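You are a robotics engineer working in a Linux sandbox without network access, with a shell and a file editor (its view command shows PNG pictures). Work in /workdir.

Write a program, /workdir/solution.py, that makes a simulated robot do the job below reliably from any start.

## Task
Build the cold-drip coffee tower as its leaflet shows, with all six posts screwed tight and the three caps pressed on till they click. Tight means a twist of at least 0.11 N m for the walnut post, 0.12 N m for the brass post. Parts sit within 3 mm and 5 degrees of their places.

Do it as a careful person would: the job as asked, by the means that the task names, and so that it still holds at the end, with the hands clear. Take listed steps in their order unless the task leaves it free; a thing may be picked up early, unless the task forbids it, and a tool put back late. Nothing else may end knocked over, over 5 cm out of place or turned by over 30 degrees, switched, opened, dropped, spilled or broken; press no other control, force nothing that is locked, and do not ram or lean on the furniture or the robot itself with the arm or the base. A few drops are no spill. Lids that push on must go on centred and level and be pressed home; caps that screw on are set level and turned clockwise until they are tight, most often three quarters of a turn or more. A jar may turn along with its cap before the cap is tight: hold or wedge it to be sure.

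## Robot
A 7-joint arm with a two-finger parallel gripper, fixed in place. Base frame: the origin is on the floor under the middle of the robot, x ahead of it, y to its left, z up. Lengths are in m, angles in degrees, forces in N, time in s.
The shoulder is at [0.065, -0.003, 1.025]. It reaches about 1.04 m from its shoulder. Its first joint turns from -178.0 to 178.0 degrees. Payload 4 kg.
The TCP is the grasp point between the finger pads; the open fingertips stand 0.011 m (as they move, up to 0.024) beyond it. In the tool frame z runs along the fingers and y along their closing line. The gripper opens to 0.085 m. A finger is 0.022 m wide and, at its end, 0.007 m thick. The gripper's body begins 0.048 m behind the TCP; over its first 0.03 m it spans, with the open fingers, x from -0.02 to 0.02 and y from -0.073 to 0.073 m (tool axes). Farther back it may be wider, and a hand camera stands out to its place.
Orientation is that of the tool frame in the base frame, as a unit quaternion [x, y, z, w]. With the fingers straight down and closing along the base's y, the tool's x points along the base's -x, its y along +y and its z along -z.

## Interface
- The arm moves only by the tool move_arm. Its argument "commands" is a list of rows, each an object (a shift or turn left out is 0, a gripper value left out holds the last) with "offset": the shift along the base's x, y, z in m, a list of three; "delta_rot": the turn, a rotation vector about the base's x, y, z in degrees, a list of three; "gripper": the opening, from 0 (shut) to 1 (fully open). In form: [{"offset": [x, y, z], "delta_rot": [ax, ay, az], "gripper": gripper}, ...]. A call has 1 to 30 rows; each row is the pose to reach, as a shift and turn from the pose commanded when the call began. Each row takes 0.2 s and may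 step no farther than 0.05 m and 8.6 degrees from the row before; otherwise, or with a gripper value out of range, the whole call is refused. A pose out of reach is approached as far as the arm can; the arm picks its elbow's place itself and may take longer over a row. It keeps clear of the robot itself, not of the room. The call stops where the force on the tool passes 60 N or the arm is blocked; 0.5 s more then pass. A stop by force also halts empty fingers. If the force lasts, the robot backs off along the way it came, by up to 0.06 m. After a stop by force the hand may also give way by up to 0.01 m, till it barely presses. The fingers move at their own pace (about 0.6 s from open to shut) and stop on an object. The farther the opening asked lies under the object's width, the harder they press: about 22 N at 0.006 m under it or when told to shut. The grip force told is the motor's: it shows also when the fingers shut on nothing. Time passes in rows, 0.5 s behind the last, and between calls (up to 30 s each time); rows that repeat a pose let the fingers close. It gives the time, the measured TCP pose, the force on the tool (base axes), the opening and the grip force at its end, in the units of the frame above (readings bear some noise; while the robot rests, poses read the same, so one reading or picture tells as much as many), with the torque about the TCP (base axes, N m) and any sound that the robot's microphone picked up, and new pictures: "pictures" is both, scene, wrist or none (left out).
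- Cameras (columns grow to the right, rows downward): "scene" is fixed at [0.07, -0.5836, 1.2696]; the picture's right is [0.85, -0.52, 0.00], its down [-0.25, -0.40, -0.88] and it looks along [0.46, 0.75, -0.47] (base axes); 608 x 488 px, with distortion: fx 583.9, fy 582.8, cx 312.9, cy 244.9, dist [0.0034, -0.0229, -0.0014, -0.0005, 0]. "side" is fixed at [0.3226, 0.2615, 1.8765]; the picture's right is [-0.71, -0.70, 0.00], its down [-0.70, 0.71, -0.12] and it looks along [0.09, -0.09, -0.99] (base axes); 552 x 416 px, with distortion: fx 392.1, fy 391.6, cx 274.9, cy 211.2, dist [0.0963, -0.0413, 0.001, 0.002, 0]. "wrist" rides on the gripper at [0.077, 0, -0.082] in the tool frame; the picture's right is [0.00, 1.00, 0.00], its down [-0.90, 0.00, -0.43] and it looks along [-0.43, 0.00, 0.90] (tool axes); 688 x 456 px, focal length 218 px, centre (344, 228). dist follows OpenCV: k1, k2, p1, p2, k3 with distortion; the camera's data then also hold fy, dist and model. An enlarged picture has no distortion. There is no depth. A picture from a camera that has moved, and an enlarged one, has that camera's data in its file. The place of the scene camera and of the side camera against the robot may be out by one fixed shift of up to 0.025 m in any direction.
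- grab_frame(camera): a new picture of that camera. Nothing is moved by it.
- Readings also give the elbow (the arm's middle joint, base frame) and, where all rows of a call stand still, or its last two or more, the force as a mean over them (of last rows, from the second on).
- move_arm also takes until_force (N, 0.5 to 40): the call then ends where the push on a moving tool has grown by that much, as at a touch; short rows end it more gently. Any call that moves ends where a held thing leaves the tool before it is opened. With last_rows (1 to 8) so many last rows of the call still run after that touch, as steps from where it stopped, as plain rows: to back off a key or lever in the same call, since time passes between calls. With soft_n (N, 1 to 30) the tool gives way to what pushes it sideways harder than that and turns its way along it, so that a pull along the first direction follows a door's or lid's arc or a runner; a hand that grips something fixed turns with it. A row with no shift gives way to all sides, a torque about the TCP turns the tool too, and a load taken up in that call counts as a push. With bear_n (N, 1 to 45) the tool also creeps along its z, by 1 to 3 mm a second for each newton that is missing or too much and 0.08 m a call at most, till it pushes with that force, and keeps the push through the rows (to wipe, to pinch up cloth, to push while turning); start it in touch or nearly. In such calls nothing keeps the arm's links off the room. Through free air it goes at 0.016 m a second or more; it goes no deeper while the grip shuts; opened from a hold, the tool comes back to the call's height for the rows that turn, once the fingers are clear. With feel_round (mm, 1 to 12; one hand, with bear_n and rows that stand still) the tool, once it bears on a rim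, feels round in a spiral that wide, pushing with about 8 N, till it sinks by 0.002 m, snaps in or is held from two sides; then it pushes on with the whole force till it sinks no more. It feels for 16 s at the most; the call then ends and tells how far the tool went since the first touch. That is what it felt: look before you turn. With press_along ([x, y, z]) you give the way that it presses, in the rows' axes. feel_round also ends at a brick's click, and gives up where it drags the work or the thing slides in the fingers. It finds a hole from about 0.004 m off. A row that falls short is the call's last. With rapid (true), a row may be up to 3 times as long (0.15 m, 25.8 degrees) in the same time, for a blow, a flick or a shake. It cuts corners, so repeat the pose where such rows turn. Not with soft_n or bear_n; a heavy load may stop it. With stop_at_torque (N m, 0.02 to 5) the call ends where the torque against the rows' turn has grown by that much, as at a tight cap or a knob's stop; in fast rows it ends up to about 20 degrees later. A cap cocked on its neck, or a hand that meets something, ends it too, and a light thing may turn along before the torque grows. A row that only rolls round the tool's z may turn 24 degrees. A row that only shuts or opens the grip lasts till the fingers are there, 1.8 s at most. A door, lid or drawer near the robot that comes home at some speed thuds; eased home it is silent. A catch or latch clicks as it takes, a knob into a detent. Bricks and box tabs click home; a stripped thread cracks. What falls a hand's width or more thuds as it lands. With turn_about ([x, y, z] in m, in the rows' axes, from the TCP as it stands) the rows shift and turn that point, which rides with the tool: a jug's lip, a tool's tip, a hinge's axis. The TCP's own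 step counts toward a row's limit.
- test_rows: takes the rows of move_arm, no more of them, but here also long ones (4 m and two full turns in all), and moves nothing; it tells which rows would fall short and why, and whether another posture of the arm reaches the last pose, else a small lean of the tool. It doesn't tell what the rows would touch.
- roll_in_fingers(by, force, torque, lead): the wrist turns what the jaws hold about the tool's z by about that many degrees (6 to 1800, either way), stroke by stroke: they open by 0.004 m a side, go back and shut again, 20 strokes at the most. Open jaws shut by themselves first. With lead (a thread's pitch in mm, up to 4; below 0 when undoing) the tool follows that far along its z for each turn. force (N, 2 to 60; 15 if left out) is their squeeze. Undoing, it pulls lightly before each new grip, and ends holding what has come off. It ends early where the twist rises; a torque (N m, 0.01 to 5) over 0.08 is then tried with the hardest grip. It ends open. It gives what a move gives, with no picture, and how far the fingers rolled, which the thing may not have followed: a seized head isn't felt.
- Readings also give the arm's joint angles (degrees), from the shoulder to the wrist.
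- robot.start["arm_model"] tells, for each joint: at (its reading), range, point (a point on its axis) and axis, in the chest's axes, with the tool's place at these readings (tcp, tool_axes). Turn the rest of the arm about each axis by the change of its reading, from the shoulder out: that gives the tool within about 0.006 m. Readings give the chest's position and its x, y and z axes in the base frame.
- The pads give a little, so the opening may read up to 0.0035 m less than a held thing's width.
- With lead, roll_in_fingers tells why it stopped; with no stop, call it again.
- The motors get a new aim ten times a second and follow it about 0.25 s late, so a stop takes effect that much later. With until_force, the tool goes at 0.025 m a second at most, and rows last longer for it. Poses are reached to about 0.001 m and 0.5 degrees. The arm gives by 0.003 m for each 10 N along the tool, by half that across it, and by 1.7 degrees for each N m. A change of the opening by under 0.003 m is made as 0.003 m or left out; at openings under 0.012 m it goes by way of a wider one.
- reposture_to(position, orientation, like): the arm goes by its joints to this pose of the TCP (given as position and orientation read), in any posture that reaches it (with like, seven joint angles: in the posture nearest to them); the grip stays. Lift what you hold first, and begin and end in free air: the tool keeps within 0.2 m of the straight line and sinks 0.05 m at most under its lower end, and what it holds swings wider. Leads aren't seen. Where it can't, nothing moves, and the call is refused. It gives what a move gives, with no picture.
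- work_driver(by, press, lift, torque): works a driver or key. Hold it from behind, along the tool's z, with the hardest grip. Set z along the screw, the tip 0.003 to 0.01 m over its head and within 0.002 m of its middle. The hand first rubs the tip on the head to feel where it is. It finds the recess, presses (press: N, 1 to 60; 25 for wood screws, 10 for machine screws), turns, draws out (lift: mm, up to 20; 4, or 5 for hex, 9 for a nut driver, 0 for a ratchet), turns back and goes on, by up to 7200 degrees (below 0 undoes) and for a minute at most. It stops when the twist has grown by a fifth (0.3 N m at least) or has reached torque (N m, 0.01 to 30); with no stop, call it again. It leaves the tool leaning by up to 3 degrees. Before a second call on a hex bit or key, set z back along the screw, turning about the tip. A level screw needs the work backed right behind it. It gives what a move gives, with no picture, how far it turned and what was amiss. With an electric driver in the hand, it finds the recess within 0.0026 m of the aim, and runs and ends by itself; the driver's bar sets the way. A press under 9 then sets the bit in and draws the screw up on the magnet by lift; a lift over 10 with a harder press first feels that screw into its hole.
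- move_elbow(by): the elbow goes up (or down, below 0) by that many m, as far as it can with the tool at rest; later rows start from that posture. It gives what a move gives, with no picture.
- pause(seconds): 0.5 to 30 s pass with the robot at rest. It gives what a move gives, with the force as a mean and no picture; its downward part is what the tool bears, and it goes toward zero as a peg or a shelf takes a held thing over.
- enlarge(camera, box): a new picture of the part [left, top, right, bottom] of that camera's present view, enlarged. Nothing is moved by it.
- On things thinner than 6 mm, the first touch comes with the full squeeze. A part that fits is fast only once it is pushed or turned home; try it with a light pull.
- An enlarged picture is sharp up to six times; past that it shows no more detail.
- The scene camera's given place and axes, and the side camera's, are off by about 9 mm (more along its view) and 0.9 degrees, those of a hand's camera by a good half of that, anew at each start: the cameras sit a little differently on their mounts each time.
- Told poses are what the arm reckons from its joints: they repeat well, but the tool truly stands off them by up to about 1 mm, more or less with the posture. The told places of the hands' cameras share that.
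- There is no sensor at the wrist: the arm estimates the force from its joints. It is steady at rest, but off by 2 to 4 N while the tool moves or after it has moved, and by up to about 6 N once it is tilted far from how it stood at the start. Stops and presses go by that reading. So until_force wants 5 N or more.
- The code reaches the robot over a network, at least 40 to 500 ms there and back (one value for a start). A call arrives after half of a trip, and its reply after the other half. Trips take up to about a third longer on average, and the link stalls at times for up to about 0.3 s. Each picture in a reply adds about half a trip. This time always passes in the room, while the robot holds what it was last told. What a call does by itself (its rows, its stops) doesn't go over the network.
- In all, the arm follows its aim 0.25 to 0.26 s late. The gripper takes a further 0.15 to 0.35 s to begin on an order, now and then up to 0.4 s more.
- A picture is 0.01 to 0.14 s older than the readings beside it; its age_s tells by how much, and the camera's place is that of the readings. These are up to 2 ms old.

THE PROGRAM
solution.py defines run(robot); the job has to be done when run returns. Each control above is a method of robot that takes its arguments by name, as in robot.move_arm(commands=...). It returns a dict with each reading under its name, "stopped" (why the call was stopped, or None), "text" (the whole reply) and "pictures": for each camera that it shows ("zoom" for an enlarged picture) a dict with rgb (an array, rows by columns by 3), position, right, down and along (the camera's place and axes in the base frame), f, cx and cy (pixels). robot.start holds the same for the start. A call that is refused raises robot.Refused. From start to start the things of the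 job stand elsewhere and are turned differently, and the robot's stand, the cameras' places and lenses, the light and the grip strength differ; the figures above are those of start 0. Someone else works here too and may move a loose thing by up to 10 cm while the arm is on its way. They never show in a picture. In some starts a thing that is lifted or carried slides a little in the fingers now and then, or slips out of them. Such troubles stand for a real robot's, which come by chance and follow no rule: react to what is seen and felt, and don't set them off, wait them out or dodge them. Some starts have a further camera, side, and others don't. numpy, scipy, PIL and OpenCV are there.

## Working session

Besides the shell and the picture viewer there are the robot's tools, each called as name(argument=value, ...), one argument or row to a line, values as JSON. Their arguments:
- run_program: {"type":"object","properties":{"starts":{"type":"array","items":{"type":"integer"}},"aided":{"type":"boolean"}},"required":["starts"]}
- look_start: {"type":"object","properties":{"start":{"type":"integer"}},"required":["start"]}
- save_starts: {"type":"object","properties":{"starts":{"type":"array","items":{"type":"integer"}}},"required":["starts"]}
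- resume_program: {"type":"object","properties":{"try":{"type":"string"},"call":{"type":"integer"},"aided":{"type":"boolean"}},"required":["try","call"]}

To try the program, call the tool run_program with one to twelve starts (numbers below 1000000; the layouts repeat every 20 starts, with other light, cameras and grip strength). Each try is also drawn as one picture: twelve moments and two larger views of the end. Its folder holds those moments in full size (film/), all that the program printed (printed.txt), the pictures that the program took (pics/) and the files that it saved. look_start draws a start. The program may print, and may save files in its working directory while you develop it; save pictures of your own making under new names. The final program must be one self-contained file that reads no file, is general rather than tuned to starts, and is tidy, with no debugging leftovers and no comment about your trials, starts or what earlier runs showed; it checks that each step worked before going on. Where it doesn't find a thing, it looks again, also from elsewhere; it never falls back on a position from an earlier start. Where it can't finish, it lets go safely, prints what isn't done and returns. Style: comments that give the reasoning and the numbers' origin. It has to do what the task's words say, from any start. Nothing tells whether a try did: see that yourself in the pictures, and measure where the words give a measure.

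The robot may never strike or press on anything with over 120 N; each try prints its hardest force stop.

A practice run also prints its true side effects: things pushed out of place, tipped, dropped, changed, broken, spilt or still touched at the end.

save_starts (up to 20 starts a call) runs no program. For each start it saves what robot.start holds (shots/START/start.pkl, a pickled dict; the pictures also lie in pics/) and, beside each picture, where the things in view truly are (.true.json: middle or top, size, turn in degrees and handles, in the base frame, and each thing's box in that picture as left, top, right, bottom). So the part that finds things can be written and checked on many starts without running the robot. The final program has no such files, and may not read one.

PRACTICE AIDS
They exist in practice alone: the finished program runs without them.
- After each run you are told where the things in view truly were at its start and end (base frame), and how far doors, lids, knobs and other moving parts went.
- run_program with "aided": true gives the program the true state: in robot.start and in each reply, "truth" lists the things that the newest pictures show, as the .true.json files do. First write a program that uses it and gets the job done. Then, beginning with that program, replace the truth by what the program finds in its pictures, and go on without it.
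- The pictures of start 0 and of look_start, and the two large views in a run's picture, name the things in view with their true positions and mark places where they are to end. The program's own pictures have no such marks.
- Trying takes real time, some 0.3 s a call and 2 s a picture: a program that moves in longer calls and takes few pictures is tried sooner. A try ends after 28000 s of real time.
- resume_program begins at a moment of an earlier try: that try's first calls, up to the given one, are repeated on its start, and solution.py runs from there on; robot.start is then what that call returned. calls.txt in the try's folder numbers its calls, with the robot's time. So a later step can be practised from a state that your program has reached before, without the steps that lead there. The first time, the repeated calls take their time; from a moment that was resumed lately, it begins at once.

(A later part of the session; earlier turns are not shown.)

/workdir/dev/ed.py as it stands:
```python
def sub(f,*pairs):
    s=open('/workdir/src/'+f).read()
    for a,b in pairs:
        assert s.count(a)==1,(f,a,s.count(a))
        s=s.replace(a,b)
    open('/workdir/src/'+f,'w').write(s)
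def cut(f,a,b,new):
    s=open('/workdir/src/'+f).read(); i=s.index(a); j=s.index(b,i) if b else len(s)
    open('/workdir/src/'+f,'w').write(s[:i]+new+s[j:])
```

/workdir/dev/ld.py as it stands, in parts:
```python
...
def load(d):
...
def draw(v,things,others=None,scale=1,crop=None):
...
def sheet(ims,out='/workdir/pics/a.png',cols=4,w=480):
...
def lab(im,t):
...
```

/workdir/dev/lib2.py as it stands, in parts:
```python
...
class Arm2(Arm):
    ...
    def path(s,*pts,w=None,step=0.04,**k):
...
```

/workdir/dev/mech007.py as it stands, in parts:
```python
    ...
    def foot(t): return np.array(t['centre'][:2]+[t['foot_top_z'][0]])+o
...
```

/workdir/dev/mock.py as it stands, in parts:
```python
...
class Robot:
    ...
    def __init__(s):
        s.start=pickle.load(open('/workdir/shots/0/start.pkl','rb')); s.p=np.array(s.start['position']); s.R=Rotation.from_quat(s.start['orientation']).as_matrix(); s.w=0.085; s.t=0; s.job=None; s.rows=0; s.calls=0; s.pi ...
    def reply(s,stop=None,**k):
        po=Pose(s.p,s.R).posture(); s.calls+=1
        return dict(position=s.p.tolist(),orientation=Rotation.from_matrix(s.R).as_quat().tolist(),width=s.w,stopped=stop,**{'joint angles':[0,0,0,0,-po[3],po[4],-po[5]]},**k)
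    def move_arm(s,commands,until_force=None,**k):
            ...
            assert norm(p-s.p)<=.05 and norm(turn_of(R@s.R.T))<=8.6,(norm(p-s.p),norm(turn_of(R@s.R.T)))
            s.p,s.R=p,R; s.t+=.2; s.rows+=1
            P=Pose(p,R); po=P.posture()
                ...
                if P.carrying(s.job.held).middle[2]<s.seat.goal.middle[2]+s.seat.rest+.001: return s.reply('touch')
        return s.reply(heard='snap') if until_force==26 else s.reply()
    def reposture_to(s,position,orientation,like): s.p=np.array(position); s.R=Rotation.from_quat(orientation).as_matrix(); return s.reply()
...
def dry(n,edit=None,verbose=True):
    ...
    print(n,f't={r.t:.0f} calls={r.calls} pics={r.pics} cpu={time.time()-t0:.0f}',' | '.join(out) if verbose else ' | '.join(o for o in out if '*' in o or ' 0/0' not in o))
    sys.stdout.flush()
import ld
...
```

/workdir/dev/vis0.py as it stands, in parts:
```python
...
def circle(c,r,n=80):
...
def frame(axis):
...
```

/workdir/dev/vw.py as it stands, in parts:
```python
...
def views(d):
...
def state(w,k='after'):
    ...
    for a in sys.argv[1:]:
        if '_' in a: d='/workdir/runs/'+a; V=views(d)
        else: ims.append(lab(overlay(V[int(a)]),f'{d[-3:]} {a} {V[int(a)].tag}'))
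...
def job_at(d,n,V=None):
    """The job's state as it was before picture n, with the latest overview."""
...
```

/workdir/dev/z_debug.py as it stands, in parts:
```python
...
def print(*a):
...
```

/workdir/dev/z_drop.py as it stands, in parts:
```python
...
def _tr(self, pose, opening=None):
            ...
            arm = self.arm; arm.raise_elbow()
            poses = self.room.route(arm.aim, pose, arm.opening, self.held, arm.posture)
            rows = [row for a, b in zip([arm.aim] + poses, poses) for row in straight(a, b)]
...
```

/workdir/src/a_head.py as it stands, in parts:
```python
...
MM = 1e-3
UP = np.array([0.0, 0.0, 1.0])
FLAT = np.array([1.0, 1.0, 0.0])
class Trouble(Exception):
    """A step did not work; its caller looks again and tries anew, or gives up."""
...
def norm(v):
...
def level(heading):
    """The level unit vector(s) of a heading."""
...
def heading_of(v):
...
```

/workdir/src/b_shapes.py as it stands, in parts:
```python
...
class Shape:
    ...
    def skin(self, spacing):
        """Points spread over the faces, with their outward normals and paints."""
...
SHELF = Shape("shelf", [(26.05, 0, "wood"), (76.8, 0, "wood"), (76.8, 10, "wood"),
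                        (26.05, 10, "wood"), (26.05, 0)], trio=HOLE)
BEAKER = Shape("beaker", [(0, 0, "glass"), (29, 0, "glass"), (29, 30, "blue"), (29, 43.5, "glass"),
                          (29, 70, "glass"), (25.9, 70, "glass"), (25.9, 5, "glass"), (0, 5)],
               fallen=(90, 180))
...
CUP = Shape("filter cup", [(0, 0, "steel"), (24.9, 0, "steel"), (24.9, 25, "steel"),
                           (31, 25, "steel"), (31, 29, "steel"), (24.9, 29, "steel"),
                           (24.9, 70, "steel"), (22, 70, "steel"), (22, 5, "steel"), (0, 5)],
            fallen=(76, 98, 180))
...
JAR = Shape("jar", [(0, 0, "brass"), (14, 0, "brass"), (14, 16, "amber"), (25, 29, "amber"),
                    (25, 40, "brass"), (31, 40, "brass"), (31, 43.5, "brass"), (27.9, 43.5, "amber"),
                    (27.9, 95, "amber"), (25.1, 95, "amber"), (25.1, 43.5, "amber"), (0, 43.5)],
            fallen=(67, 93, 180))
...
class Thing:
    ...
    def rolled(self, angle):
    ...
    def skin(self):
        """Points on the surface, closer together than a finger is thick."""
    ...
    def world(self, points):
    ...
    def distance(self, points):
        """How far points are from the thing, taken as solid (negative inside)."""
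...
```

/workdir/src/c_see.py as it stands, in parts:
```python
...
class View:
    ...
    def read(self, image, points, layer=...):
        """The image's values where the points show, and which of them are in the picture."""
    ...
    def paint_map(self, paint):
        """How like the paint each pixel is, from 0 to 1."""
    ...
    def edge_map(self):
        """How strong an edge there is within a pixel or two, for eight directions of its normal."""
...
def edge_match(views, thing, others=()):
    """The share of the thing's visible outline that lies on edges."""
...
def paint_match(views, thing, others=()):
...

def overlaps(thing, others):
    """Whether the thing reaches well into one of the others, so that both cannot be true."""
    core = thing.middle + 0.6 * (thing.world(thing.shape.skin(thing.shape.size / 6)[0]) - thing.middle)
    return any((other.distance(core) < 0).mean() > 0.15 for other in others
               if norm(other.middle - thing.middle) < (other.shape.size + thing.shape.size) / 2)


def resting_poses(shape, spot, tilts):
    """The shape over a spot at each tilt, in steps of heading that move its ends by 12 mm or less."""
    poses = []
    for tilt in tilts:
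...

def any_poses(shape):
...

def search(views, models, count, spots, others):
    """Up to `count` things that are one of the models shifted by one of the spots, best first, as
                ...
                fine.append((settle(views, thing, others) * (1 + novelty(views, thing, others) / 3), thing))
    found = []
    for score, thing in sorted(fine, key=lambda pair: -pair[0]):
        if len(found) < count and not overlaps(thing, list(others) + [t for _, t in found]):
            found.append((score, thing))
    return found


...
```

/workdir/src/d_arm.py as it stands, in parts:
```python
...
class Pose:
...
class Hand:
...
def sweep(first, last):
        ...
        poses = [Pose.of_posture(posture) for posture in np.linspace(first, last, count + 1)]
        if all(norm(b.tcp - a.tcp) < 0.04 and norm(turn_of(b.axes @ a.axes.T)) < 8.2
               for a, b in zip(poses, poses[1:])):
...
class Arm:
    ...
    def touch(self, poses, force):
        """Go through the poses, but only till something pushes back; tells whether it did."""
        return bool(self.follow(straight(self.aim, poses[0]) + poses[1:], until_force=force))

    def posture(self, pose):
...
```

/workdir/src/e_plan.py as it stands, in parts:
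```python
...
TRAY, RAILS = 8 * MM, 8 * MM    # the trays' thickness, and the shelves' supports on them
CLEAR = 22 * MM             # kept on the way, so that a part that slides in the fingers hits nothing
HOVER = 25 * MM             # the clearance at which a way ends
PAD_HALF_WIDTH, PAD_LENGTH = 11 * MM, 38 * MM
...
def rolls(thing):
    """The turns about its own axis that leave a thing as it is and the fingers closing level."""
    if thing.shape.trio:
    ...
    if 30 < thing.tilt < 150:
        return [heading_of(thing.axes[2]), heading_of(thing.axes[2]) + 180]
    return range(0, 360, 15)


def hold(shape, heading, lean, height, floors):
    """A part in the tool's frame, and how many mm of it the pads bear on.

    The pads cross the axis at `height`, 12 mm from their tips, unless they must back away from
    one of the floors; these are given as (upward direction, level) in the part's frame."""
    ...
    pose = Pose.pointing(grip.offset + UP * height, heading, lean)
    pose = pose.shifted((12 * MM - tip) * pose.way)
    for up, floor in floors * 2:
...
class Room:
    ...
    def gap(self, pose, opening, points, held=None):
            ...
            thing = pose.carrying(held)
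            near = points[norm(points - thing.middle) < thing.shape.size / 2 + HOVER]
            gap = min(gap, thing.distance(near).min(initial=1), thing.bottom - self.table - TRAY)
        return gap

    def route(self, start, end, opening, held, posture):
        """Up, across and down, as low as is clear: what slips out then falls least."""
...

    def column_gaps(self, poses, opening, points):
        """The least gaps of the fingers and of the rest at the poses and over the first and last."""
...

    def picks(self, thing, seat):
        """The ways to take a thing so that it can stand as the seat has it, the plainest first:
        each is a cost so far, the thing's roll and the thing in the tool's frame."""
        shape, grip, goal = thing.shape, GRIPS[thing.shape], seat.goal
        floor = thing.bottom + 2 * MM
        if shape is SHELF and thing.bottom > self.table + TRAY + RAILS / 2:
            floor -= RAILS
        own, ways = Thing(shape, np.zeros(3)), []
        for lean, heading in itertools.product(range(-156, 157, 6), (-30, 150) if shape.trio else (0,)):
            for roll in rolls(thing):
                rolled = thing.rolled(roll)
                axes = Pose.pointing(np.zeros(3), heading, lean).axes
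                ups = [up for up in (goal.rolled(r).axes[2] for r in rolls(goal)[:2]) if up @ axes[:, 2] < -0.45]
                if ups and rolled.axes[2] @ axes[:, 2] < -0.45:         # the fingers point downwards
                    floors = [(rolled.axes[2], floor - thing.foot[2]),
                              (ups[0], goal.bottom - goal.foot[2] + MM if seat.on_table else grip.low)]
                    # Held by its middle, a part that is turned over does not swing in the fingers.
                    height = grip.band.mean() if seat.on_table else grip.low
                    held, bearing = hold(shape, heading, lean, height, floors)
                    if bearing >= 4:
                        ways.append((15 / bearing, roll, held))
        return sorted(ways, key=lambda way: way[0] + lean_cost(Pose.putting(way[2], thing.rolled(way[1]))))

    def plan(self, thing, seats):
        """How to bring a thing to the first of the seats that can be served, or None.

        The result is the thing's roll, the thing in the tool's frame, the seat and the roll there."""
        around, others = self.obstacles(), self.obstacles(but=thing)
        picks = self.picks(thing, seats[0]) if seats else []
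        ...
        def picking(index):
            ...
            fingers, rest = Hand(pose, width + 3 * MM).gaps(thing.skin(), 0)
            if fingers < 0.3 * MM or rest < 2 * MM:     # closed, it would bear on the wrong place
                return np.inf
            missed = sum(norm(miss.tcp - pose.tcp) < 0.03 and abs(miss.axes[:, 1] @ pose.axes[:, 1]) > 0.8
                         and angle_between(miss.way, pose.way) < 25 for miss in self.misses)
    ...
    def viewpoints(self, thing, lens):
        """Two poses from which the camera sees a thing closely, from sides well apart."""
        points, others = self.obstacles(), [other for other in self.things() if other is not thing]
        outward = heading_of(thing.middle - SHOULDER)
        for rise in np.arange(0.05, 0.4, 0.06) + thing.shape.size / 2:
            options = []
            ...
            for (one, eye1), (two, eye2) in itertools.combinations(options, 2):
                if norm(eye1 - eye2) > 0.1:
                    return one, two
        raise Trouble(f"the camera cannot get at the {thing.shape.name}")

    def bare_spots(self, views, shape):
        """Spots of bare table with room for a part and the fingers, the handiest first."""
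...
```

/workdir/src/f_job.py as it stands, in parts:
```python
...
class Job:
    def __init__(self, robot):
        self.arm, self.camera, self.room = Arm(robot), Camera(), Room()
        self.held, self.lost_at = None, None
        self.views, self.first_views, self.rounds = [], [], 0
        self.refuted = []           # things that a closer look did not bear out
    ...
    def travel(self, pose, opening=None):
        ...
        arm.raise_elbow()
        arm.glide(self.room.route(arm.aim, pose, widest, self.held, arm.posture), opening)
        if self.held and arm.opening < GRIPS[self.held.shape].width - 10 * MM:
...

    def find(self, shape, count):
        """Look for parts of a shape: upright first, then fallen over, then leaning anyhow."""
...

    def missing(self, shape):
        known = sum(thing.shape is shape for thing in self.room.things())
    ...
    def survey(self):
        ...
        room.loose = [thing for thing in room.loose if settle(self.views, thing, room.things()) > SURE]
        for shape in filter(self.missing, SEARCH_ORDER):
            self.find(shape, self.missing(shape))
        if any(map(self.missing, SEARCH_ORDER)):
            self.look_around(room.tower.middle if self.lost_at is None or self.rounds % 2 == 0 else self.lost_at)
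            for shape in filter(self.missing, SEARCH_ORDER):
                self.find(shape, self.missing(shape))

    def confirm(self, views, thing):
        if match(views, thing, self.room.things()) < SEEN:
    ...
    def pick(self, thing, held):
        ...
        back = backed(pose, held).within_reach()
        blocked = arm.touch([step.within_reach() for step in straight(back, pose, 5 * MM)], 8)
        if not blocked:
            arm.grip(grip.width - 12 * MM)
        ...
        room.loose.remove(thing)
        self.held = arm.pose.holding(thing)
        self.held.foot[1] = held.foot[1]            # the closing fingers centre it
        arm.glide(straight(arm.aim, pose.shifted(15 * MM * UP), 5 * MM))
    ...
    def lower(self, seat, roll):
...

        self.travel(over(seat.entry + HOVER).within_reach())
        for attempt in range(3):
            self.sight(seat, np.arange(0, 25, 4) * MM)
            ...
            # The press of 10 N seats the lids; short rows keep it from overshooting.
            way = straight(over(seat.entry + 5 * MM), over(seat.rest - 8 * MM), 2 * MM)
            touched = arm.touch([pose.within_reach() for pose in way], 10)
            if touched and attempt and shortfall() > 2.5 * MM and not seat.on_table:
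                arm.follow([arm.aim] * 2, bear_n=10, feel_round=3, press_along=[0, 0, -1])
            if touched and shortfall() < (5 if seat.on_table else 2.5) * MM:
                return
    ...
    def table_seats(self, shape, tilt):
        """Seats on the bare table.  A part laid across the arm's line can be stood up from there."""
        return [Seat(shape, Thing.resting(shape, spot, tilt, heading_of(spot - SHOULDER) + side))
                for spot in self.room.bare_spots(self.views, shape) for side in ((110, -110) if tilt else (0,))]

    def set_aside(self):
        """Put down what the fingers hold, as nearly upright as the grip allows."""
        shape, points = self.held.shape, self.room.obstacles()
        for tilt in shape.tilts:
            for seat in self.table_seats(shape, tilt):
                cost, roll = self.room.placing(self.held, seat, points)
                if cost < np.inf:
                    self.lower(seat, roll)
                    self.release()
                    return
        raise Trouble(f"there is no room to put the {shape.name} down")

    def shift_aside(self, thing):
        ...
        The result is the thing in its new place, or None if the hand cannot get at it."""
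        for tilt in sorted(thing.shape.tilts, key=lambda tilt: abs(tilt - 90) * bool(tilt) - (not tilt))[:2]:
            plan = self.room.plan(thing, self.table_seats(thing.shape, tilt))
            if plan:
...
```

View /workdir/pics/a.png

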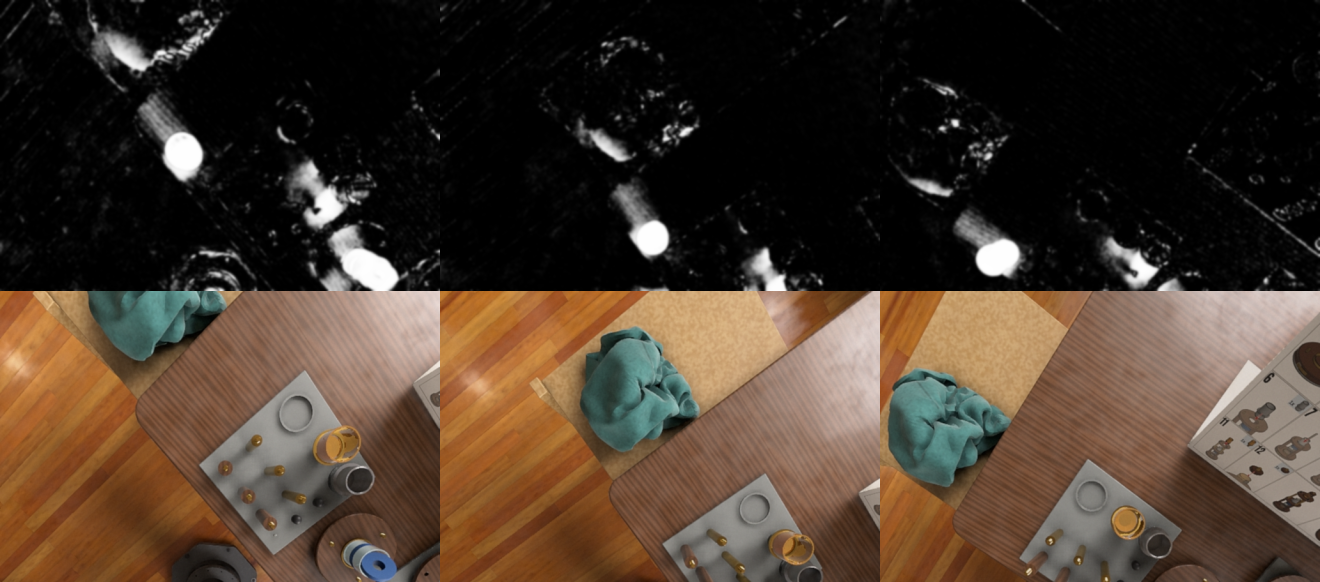

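```bash
cd /workdir; grep -E "^     beaker@|^confirm (31|55)" runs/011_start66/dbg.txt | head -4; cat > /tmp/e2.py <<'E'
import sys; sys.path.insert(0,'dev')
from ed import *
cut('c_see.py','def overlaps(','def resting_poses(','''def overlaps(thing, others):
    """Whether the thing reaches so far into one of the others that both cannot be true.  It may
    well dip into the mouth of a hollow one."""
    core = thing.middle + 0.6 * (thing.world(thing.shape.skin(thing.shape.size / 6)[0]) - thing.middle)
    return any((other.distance(core) < 0).mean()
               > (0.5 if other.shape in (BEAKER, CUP, JAR, SHELF) and other.shape is not thing.shape else 0.15)
               for other in others if norm(other.middle - thing.middle) < (other.shape.size + thing.shape.size) / 2)


''')
sub('d_arm.py',
('''        return bool(self.follow(straight(self.aim, poses[0]) + poses[1:], until_force=force))
''','''        if self.follow(straight(self.aim, poses[0]) + poses[1:], until_force=force):
            return True
        # The arm gives by up to 1 mm for each newton, so it may be held back without a stop.
        held_back = norm(self.pose.tcp - self.aim.tcp) > 3 * MM
        if held_back:
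            self.follow([self.pose])
        return held_back
'''),
("        if all(norm(b.tcp - a.tcp) < 0.04 and","        if all(norm(b.tcp - a.tcp) < 0.033 and"))
f='e_plan.py'
sub(f,
("CLEAR = 22 * MM             # kept on the way, so that a part that slides in the fingers hits nothing\n",
 "CLEAR, SLIDE = 16 * MM, 10 * MM     # kept on the way all round, and further under a part, which may slide\nSTOREY = 25 * MM            # the steps in which a way climbs\n"),
('''        return [heading_of(thing.axes[2]), heading_of(thing.axes[2]) + 180]
''','''        return [heading_of(thing.axes[2]) + roll for roll in (0, 180, 20, 200, -20, 160)]
'''),
("leave a thing as it is and the fingers closing level.","leave a thing as it is and the fingers closing about level."),
("def hold(shape, heading, lean, height, floors):","def hold(shape, heading, lean, height, depth, floors):"),
("at `height`, 12 mm from their tips,","at `height`, `depth` from their tips,"),
("pose.shifted((12 * MM - tip) * pose.way)","pose.shifted((depth - tip) * pose.way)"),
('''            near = points[norm(points - thing.middle) < thing.shape.size / 2 + HOVER]
            gap = min(gap, thing.distance(near).min(initial=1), thing.bottom - self.table - TRAY)
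''','''            near = points[norm(points - thing.middle) < thing.shape.size / 2 + CLEAR + SLIDE]
            gap = min(gap, thing.distance(np.r_[near, near + SLIDE * UP]).min(initial=1),
                      thing.bottom - SLIDE - self.table - TRAY)
'''),
('''            if fingers < 0.3 * MM or rest < 2 * MM:     # closed, it would bear on the wrong place
                return np.inf
''','''            # Closed, the hand must not bear on the wrong place or on another thing.
            if fingers < 0.3 * MM or rest < 2 * MM or min(Hand(pose, width).gaps(others, 0)) < 1.5 * MM:
                return np.inf
'''),
('''                if norm(eye1 - eye2) > 0.1:
                    return one, two
        raise Trouble(f"the camera cannot get at the {thing.shape.name}")
''','''                if norm(eye1 - eye2) > 0.1:
                    return [one, two]
            single = single or [pose for pose, _ in options[:1]]
        return single
'''),
('''        outward = heading_of(thing.middle - SHOULDER)
        for rise''','''        outward, single = heading_of(thing.middle - SHOULDER), []
        for rise'''),
('"""Two poses from which the camera sees a thing closely, from sides well apart."""','"""Poses from which the camera sees a thing closely: two, from sides well apart, if it can."""'),
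)
cut(f,'    def route(','    def column_gaps(','''    def climb(self, track, opening, held, points):
        """A way along the track that rises and sinks once, just as far as it must; None if there is none.

        An empty hand keeps to one height."""
        lowest = min(track[0].tcp[2], track[-1].tcp[2])

        @functools.cache
        def at(index, storey):
            return track[index].shifted(UP * (lowest + storey * STOREY - track[index].tcp[2])).within_reach()

        @functools.cache
        def clear(index, storey):
            pose = at(index, storey)
            return (self.gap(pose, opening, points, held) > CLEAR
                    and (pose.reachable() or pose.tcp[2] > track[index].tcp[2] - MM))

        storeys = np.zeros(len(track), int)
        ends = storeys[[0, -1]] = [np.ceil((track[i].tcp[2] - lowest) / STOREY - 0.1) for i in (0, -1)]
        while lowest + storeys.max() * STOREY < self.table + 0.6:
            storeys = np.minimum(np.maximum.accumulate(storeys), np.maximum.accumulate(storeys[::-1])[::-1])
            storeys[:] = storeys if held else storeys.max()
            legs = np.maximum(storeys[1:], storeys[:-1])
            arrive, leave = np.r_[storeys[0], legs], np.r_[legs, storeys[-1]]
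            blocked = [i for i in range(len(track))
                       if not all(clear(i, storey) for storey in range(storeys[i], max(arrive[i], leave[i]) + 1))]
            if not blocked:
                arrive[0], leave[-1] = ends
                way = []
                for i, (first, last) in enumerate(zip(arrive, leave)):
                    stair = [at(i, round(storey)) for storey in np.linspace(first, last, abs(last - first) + 1)]
                    # The arm lags by a row, so it waits one at the corners.
                    way += stair if len(stair) < 3 and 0 < i < len(track) - 1 else stair[:1] * bool(i) + stair + stair[-1:]
                return way[:-1] + track[-1:]
            storeys[blocked] += 1
        return None

    def route(self, start, end, opening, held, posture):
        """A clear way.  A part is carried low, round things rather than over them, as anyone
        carries what could slip."""
        points, line, ways = self.obstacles(), [start] + sweep(posture, end.posture()), []
        bulge = np.sin(np.linspace(0, np.pi, len(line)))[:, None] * np.cross((end.tcp - start.tcp) * FLAT, UP)
        for share in (0, 0.15, -0.15, 0.3, -0.3) if held else (0,):
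            track = [pose.shifted(share * shift) for pose, shift in zip(line, bulge)]
            if all(pose.within_reach().reachable() for pose in track[1:-1]) or not share:
                ways.append(self.climb(track, opening, held, points))
        if not any(ways):
            raise Trouble("there is no clear way for the arm")
        return min(filter(None, ways), key=lambda way: sum(
            norm(b.tcp - a.tcp) * (b.carrying(held).bottom - self.table + 0.05 if held else 1)
            for a, b in zip(way, way[1:])))

''')
cut(f,'    def picks(','    def plan(','''    def picks(self, thing, seat):
        """The ways to take a thing so that it can stand as the seat has it, the plainest first:
        each is a cost so far, the thing's roll and the thing in the tool's frame."""
        shape, grip, goal = thing.shape, GRIPS[thing.shape], seat.goal
        floor = thing.bottom + 2 * MM
        if shape is SHELF and thing.bottom > self.table + TRAY + RAILS / 2:
            floor -= RAILS
        # Held by its middle, a part that is turned over does not swing in the fingers.  Where it is
        # hemmed in, a grip nearer to an end or to the fingertips has to do.
        middle, length = grip.band.mean(), np.ptp(grip.band)
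        heights = middle + length * np.array([0, 0.2, -0.2, 0.38, -0.38])[:5 if length > 0.03 else 1]
        places = list(itertools.product(heights, (12 * MM, 7 * MM, 3 * MM))) if seat.on_table else [(grip.low, 12 * MM)]
        ways = {}
        for lean, heading in itertools.product(range(-156, 157, 6), (-30, 150) if shape.trio else (0,)):
            axes = Pose.pointing(np.zeros(3), heading, lean).axes
            ups = [up for up in (goal.rolled(r).axes[2] for r in rolls(goal)[:2]) if up @ axes[:, 2] < -0.45]
            for roll in rolls(thing) if ups else []:
                up = thing.rolled(roll).axes[2]
                for height, depth in places if up @ axes[:, 2] < -0.45 else []:     # the fingers point downwards
                    floors = [(up, floor - thing.foot[2]),
                              (ups[0], goal.bottom - goal.foot[2] + MM if seat.on_table else grip.low)]
                    held, bearing = hold(shape, heading, lean, height, depth, floors)
                    if bearing >= 4:
                        cost = 15 / bearing + seat.on_table * (((height - middle) / 0.02) ** 2 + 0.012 / depth)
                        ways.setdefault((lean, heading, roll, *np.round(held.foot / 0.002)), (cost, roll, held))
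        return sorted(ways.values(), key=lambda way: way[0] + lean_cost(Pose.putting(way[2], thing.rolled(way[1]))))

''')
cut(f,'    def bare_spots(',None,'''    def bare_spots(self, views, radius):
        """Spots of bare table or tray with so much room round them, the handiest first."""
        grid = np.stack(np.meshgrid(np.arange(0.25, 1, 0.004), np.arange(-0.5, 0.9, 0.004), self.table), -1)[:, :, 0]
        rooms = []
        for height, paint in ((0, "wood"), (TRAY, "grey")):
            likeness, edges, seen = np.zeros((3, *grid.shape[:2]))
            for view in views:
                values, inside = view.read(view.paint_map(paint), grid + UP * height)
                likeness, seen = likeness + values * inside, seen + inside
                edges += view.read(view.edge_map().max(-1), grid + UP * height)[0] * inside
            # A pin, a rail or a rim shows as an edge at the same spot in most views.
            bare = (likeness > 0.25 * seen) & (edges < 0.45 * seen) & (seen >= 2)
            rooms.append(0.004 * cv2.distanceTransform(bare.astype(np.uint8), cv2.DIST_L2, 5))
        room, spots = np.max(rooms, 0), grid + TRAY * UP * np.argmax(rooms, 0)[..., None]
        border = cv2.convexHull(spots[room > 0.02, :2].astype(np.float32))
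        room, spots = room[::3, ::3].ravel(), spots[::3, ::3].reshape(-1, 3)
        free = KDTree(self.obstacles()[:, :2]).query(spots[:, :2])[0]
        options, chosen = [], []
        for spot, bare, gap in zip(spots, room - radius, free - radius):
            if bare > 8 * MM and gap > 0.025:       # far from things and edges, and where the arm is nimble
                inside = max(0, cv2.pointPolygonTest(border, spot[:2], True))
                options.append((0.06 / gap + 0.02 / bare + 0.08 / (inside + 0.02)
                                + abs(norm((spot - SHOULDER) * FLAT) - 0.55) / 0.1, *spot))
        for _, *spot in sorted(options):
            if all(norm(other - spot) > 0.05 for other in chosen):
                chosen.append(np.array(spot))
        return chosen[:8]
''')
f='f_job.py'
sub(f,
("self.room.route(arm.aim, pose, widest, self.held, arm.posture)","self.room.route(arm.aim, pose, widest, self.held, arm.posture(arm.aim))"),
('''        blocked = arm.touch([step.within_reach() for step in straight(back, pose, 5 * MM)], 8)
''','''        # A fingertip that meets a tray's edge just short of its aim still has enough of the part.
        blocked = (arm.touch([step.within_reach() for step in straight(back, pose, 5 * MM)], 8)
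                   and norm(arm.pose.tcp - pose.tcp) > 6 * MM)
'''),
('''        self.held = arm.pose.holding(thing)
''','''        self.held, self.origin = arm.pose.holding(thing), thing
'''),
("        self.held, self.lost_at = None, None\n","        self.held = self.origin = self.lost_at = None       # the part in the tool's frame, and where it lay\n"),
('''        self.travel(over(seat.entry + HOVER).within_reach())
        for attempt''','''        # A part that has missed stands on the rim, its whole entry too high.
        allowed = 5 * MM if seat.on_table else np.clip(0.55 * (seat.entry - seat.rest), 2.3 * MM, 5 * MM)
        self.travel(over(seat.entry + HOVER).within_reach())
        for attempt'''),
("over(seat.rest - 8 * MM), 2 * MM)","over(seat.rest - 15 * MM), 2 * MM)"),
("if touched and attempt and shortfall() > 2.5 * MM and not","if touched and attempt and shortfall() > allowed and not"),
("shortfall() < (5 if seat.on_table else 2.5) * MM:","shortfall() < allowed:"),
('''        """Seats on the bare table.  A part laid across the arm's line can be stood up from there."""
''','''        """Seats on bare spots.  A part laid across the arm's line can be stood up from there."""
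        spots = self.room.bare_spots(self.views, shape.size / 2 if tilt % 180 else shape.radius + 8 * MM)
'''),
("for spot in self.room.bare_spots(self.views, shape) for side","for spot in spots for side"),
('''        """Put down what the fingers hold, as nearly upright as the grip allows."""
        shape, points = self.held.shape, self.room.obstacles()
        for tilt in shape.tilts:
            for seat in self.table_seats(shape, tilt):
                cost, roll = self.room.placing(self.held, seat, points)
                if cost < np.inf:
                    self.lower(seat, roll)
                    self.release()
                    return
        raise Trouble(f"there is no room to put the {shape.name} down")
''','''        """Put down what the fingers hold, as nearly upright as the grip allows, or else where it lay."""
        shape, points = self.held.shape, self.room.obstacles()
        seats = ((seat, *self.room.placing(self.held, seat, points))
                 for tilt in shape.tilts for seat in self.table_seats(shape, tilt))
        self.lower(*next(((seat, roll) for seat, cost, roll in seats if cost < np.inf and seat.goal.foot[2] not in self.failed),
                         (Seat(shape, self.origin, entry=12 * MM), 0)))
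        self.release()
'''.replace(" and seat.goal.foot[2] not in self.failed","")),
('''        for tilt in sorted(thing.shape.tilts, key=lambda tilt: abs(tilt - 90) * bool(tilt) - (not tilt))[:2]:
''','''        for tilt in (0, min(thing.shape.tilts, key=lambda tilt: abs(tilt - 90))):
'''),
)
cut(f,'    def find(self, shape, count):','    def missing(','''    def find(self, shape, least):
        """Look for the missing parts of a shape: upright first, then fallen over, and at last, when
        one has to make do with the `least` match, leaning anyhow."""
        def stages():
            yield resting_poses(shape, np.zeros(3), [0]), room.spots()
            yield resting_poses(shape, np.zeros(3), shape.tilts[1:]), room.spots()
            if least < SURE and self.views[0].before:
                yield any_poses(shape), room.changes(self.views, shape)

        room, count, found = self.room, self.missing(shape), []
        for models, spots in stages():
            for score, thing in search(self.views, models, count + 1, spots, room.things()) if len(spots) else []:
                doubts = sum(other.shape is shape and norm(other.middle - thing.middle) < shape.size / 4
                             for other in self.refuted)
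                found.append((score * 0.7 ** doubts, thing))
            best = distinct(found, count, room.things())
            if sum(score > SURE for score, _ in best) == count:
                break
        room.loose += [thing for score, thing in best if score > least]

''')
cut(f,'        for shape in filter(self.missing, SEARCH_ORDER):\n            self.find(shape, self.missing(shape))\n        if any','    def confirm(','''        for shape in filter(self.missing, SEARCH_ORDER):
            self.find(shape, SURE)
        if any(map(self.missing, SEARCH_ORDER)):
            self.look_around(room.tower.middle if self.lost_at is None or self.rounds % 2 else self.lost_at)
            for shape in filter(self.missing, SEARCH_ORDER):
                self.find(shape, SEEN)

''')
sub('c_see.py',('''    found = []
    for score, thing in sorted(fine, key=lambda pair: -pair[0]):
        if len(found) < count and not overlaps(thing, list(others) + [t for _, t in found]):
            found.append((score, thing))
    return found
''','''    return distinct(fine, count, others)
'''),
('def search(views, models','''def distinct(pairs, count, others):
    """The best few pairs of match and thing that can all be true together with the other things."""
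    found = []
    for score, thing in sorted(pairs, key=lambda pair: -pair[0]):
        if len(found) < count and not overlaps(thing, list(others) + [t for _, t in found]):
            found.append((score, thing))
    return found


def search(views, models'''))
E
python /tmp/e2.py; sed -i 's/self.held, arm.posture)/self.held, arm.posture(arm.aim))/' dev/z_drop.py; dev/mk.sh
python - <<'E'
s=open('/workdir/dev/mock.py').read()
s=s.replace("stopped=stop,**{","stopped=stop,elbow=SHOULDER+UP*.4,**{")
s=s.replace("s.start=pickle.load(open('/workdir/shots/0/start.pkl','rb'));","s.start=pickle.load(open('/workdir/shots/0/start.pkl','rb')); s.start['elbow']=SHOULDER+UP*.4; s.trace=[];")
s=s.replace("s.p,s.R=p,R; s.t+=.2;","s.p,s.R=p,R; s.trace.append((p,s.job.held and Pose(p,R).carrying(s.job.held).bottom,s.job.done)); s.t+=.2;")
s=s.replace("until_force==26","until_force==24").replace("    sys.stdout.flush()","    sys.stdout.flush(); return r,job")
open('/workdir/dev/mock.py','w').write(s)
E
cd dev; export OMP_NUM_THREADS=1 OPENBLAS_NUM_THREADS=1; cat > t10.py <<'E'
from mock import *
r,job=dry(int(sys.argv[1]))
im=np.full((700,1300,3),255,'u1')
f=lambda p:(int(650-(p[1]-.2)*1300),int(700-(p[0]-.35)*1300))
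for t in job.room.things()+job.room.tower.parts:
    cv2.circle(im,f(t.foot),int(t.shape.radius*1300),(0,0,0),1)
for (a,h,_),(b,h2,_) in zip(r.trace,r.trace[1:]):
    if h and h2: cv2.line(im,f(a),f(b),tuple(int(c) for c in cv2.applyColorMap(np.uint8([[min(255,(h2-.75)*800)]]),cv2.COLORMAP_JET)[0,0]),2)
cv2.imwrite('/workdir/pics/a.png',im[200:])
E
python t10.py 1
```

```text
     beaker@[767.5 255.  749. ] tilt 0.5 h178 0.65 
confirm 31 beaker@[767.2 259.8 748.7] tilt 0.1 h168 m=0.00 e=0.06
     beaker@[755.9 351.2 749.1] tilt 0.6 h-154 0.63
confirm 55 beaker@[755.5 350.9 818.7] tilt 180.0 h-145 m=0.65 e=0.73
1752 solution.py
1 t=505 calls=208 pics=74 cpu=125 bea 36/36 r12/-122 | bea 0/0 r-38/-4 | wal 0/0 r3/9 | wal 0/0 r6/-58 | wal 0/0 r9/-23 | she 0/0 r42/59 | fil 0/0 r-26/-4 | dri 0/0 r8/-4 | bra 0/0 r-2/-6 | bra 0/0 r2/2 | bra 6/6 r6/8 | she 0/0 r-29/-9 | cap 0/0 r-34/-6 | cap 6/6 r-48/2 | cap 0/0 r-11/7 | jar 6/6 r-6/-4 | jar 0/0 r-6/-4
```

View /workdir/pics/a.png

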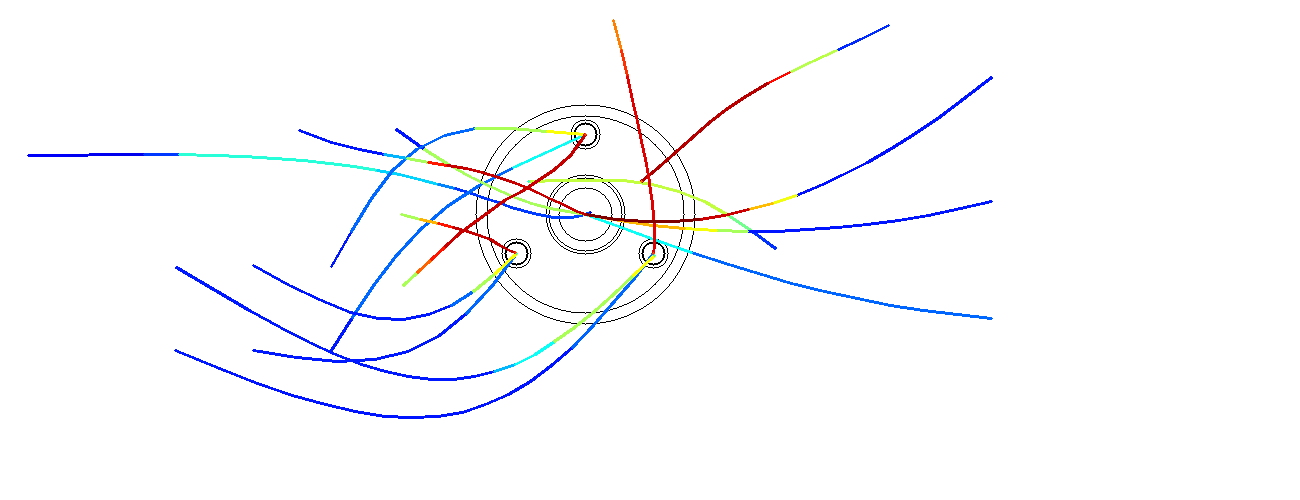

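```bash
cd /workdir/dev; export OMP_NUM_THREADS=1 OPENBLAS_NUM_THREADS=1; python - <<'E'
import json
for n in range(20):
    T=json.load(open(f'/workdir/shots/{n}/pics/000_scene.true.json'))['things']
    x=[(t['name'],t['tilt']) for t in T if t['tilt']>2]
    if x: print(n,x)
E
cat > t11.py <<'E'
from vw import *
ims=[]
for d,n in (('012_start67',306),('012_start64',100),('011_start63',293),('011_start66',369)):
    j=job_at('/workdir/runs/'+d,n); r=j.room; t0=time.time()
    A=r.bare_spots(j.views,.017); B=r.bare_spots(j.views,.066); print(len(A),len(B),time.time()-t0)
    G=np.stack(np.meshgrid(np.arange(.85,-.5,-.002),np.arange(1.,.25,-.002),[.75]),-1)[:,:,0][...,[1,0,2]]
    acc=0;cnt=0
    for v in j.views: a,b=v.read(v.smooth,G); acc=acc+a*b[...,None]; cnt=cnt+b
    im=np.ascontiguousarray((acc/(cnt[...,None]+1e-3))[...,::-1].astype('u1'))
    for S,c,rad in((A,(0,255,0),8),(B,(0,0,255),33)):
        for i,s in enumerate(S): u=(int((.85-s[1])/.002),int((1-s[0])/.002)); cv2.circle(im,u,rad,c,1); cv2.putText(im,str(i),u,0,.4,c)
    ims.append(im)
cv2.imwrite('/workdir/pics/b.png',np.vstack([np.hstack(ims[:2]),np.hstack(ims[2:])]))
E
python t11.py
```

```text
6 [('post cap', 180)]
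8 [('blue-banded beaker', 12)]
12 [('post cap', 86)]
19 [('blue-banded beaker', 8)]
8 0 3.685837507247925
8 0 3.9314076900482178
8 0 4.056203842163086
8 0 4.400681495666504
```

View /workdir/pics/b.png

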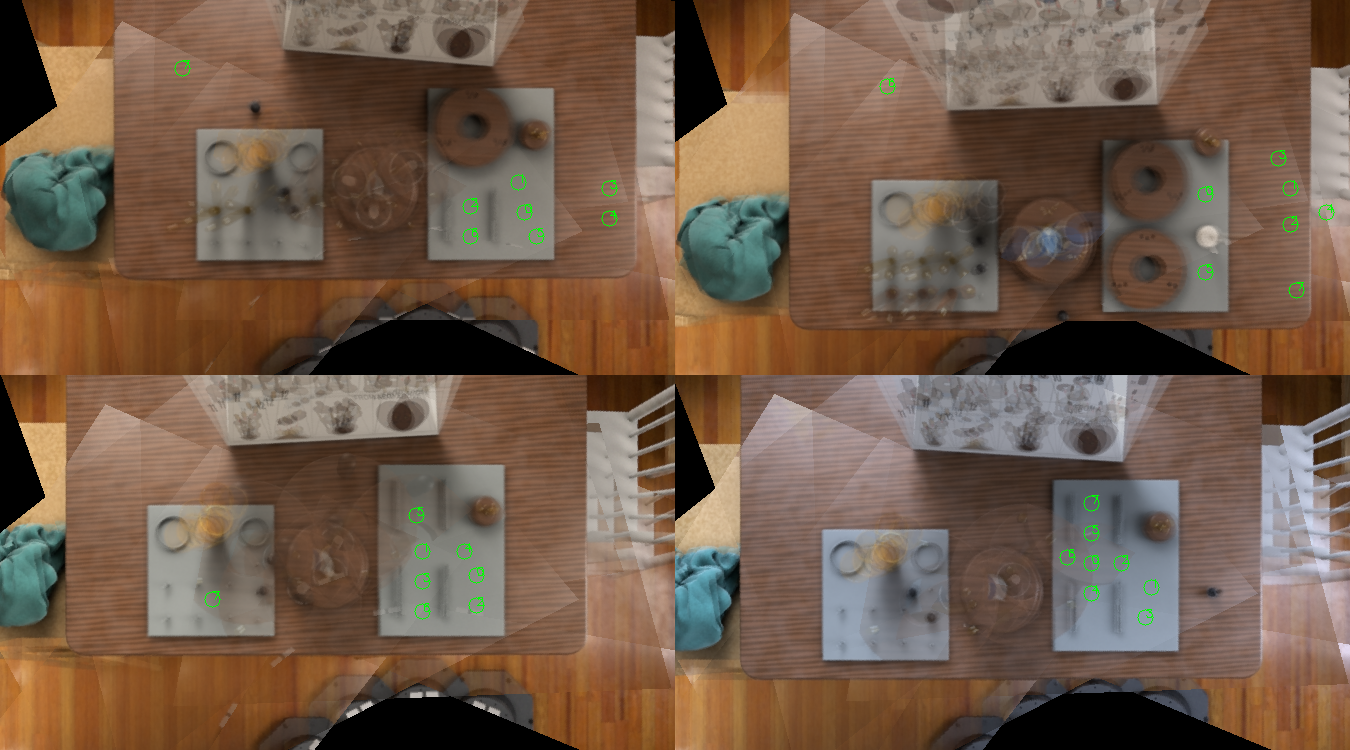

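```bash
cd /workdir/dev; export OMP_NUM_THREADS=1 OPENBLAS_NUM_THREADS=1; grep -E "^(TRANSFER beaker@|confirm [0-9]+ beaker@)" ../runs/011_start66/dbg.txt | cut -c1-140; python - <<'E'
from vw import *
V=views('/workdir/runs/011_start66'); ks=[k for k in V if 50<k<77 and V[k].tag in('inspect','pick')]
for k in ks[:2]: print(k,V[k].tag)
L,tw,h=state(V[55]); b=[t for t in L if t.shape is BEAKER][0]; vs=[V[k] for k in ks[:2]]
for t in resting_poses(BEAKER,b.middle*FLAT+UP*.7487,(0,180)): s=settle(vs,t,[]); print(t.tilt,s,edge_match(vs,t),paint_match(vs,t),t.middle*1e3)
t=resting_poses(BEAKER,b.middle*FLAT+UP*.7487,(0,))[0]; settle(vs,t,[])
sheet([lab(V[ks[0]].rgb[...,::-1],'raw'),draw(vs[0],[t]),draw(vs[0],[b]),lab(V[ks[1]].rgb[...,::-1],'raw'),draw(vs[1],[t]),draw(vs[1],[b])],cols=3,w=480)
E
```

```text
TRANSFER beaker@[767.1 255.  748.7] tilt 0.0 h-1 -> beaker@[571.  198.9 770.7] tilt 0.0 h0 lean 12/12 [-1.2 62.1  5.8] [-2.8 33.1  9.4]
confirm 31 beaker@[767.2 259.8 748.7] tilt 0.1 h168 m=0.00 e=0.06
confirm 55 beaker@[755.5 350.9 818.7] tilt 180.0 h-145 m=0.65 e=0.73
TRANSFER beaker@[755.5 350.9 818.7] tilt 180.0 h-145 -> beaker@[ 601.7 -274.9  777.7] tilt 90.0 h86 lean 48/42 [  51.7   69.2 -100.3] [32.6 
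confirm 57 beaker@[755.9 351.2 818.7] tilt 179.8 h111 m=0.80 e=0.85
confirm 73 beaker@[ 609.5 -207.4  777.7] tilt 90.0 h-94 m=0.57 e=0.59
TRANSFER beaker@[ 609.5 -207.4  777.7] tilt 90.0 h-94 -> beaker@[744.  196.  748.7] tilt 0.0 h0 lean 42/48 [32.7 95.5 48.6] [  49.8   75.9 -
confirm 76 beaker@[ 609.5 -207.3  777.5] tilt 89.6 h-94 m=0.71 e=0.72
confirm 92 beaker@[743.7 196.  748.7] tilt 0.0 h4 m=0.67 e=0.73
TRANSFER beaker@[743.7 196.  748.7] tilt 0.0 h4 -> beaker@[571.1 198.9 770.7] tilt 0.0 h0 lean 0/0 [ 0.  82.5  1. ] [ 0.  53.6  6.1]
confirm 94 beaker@[743.6 195.7 748.7] tilt 0.2 h9 m=0.74 e=0.76
53 inspect
55 inspect
0.09237137261180878 0.6737628244213513 0.7611098435840967 0.7836450807622709 [755.52 350.95 783.77]
179.8649499552496 0.676639061753137 0.7623587778442231 0.7877625321397687 [755.51 350.91 784.54]
```

View /workdir/pics/a.png

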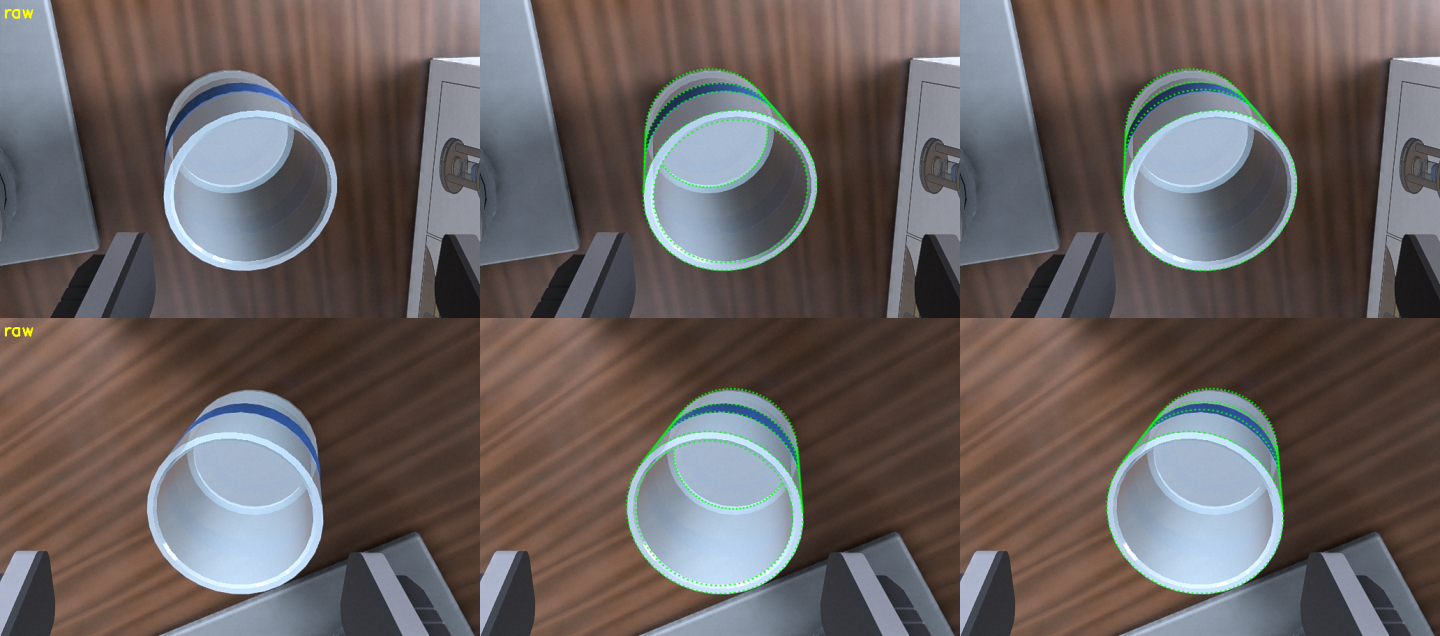

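```bash
cd /workdir/dev; export OMP_NUM_THREADS=1 OPENBLAS_NUM_THREADS=1; cat > t11.py <<'E'
from vw import *
ims=[]
for d,n in (('012_start67',22),('012_start64',22),('011_start63',22),('011_start66',22),('011_start72',22),('012_start69',22)):
    j=job_at('/workdir/runs/'+d,n); r=j.room
    G=np.stack(np.meshgrid(np.arange(.9,-.5,-.004),np.arange(1.,.25,-.004),[.749]),-1)[:,:,0][...,[1,0,2]]
    W,E,C,Gy=np.zeros((4,*G.shape[:2]))
    for v in j.views:
        a,b=v.read(v.paint_map('wood'),G); W+=a*b; C+=b; E+=v.read(v.edge_map().max(-1),G)[0]*b; Gy+=v.read(v.paint_map('grey'),G)[0]*b
    C+=1e-3
    ims.append(np.hstack([np.dstack([Gy/C,0*C+.25*(C<1.5),W/C]),np.dstack([E/C]*3)])*255)
cv2.imwrite('/workdir/pics/b.png',np.vstack([np.hstack(ims[i:i+2]) for i in (0,2,4)]).astype('u1'))
E
python t11.py
```

```text
(no output)
```

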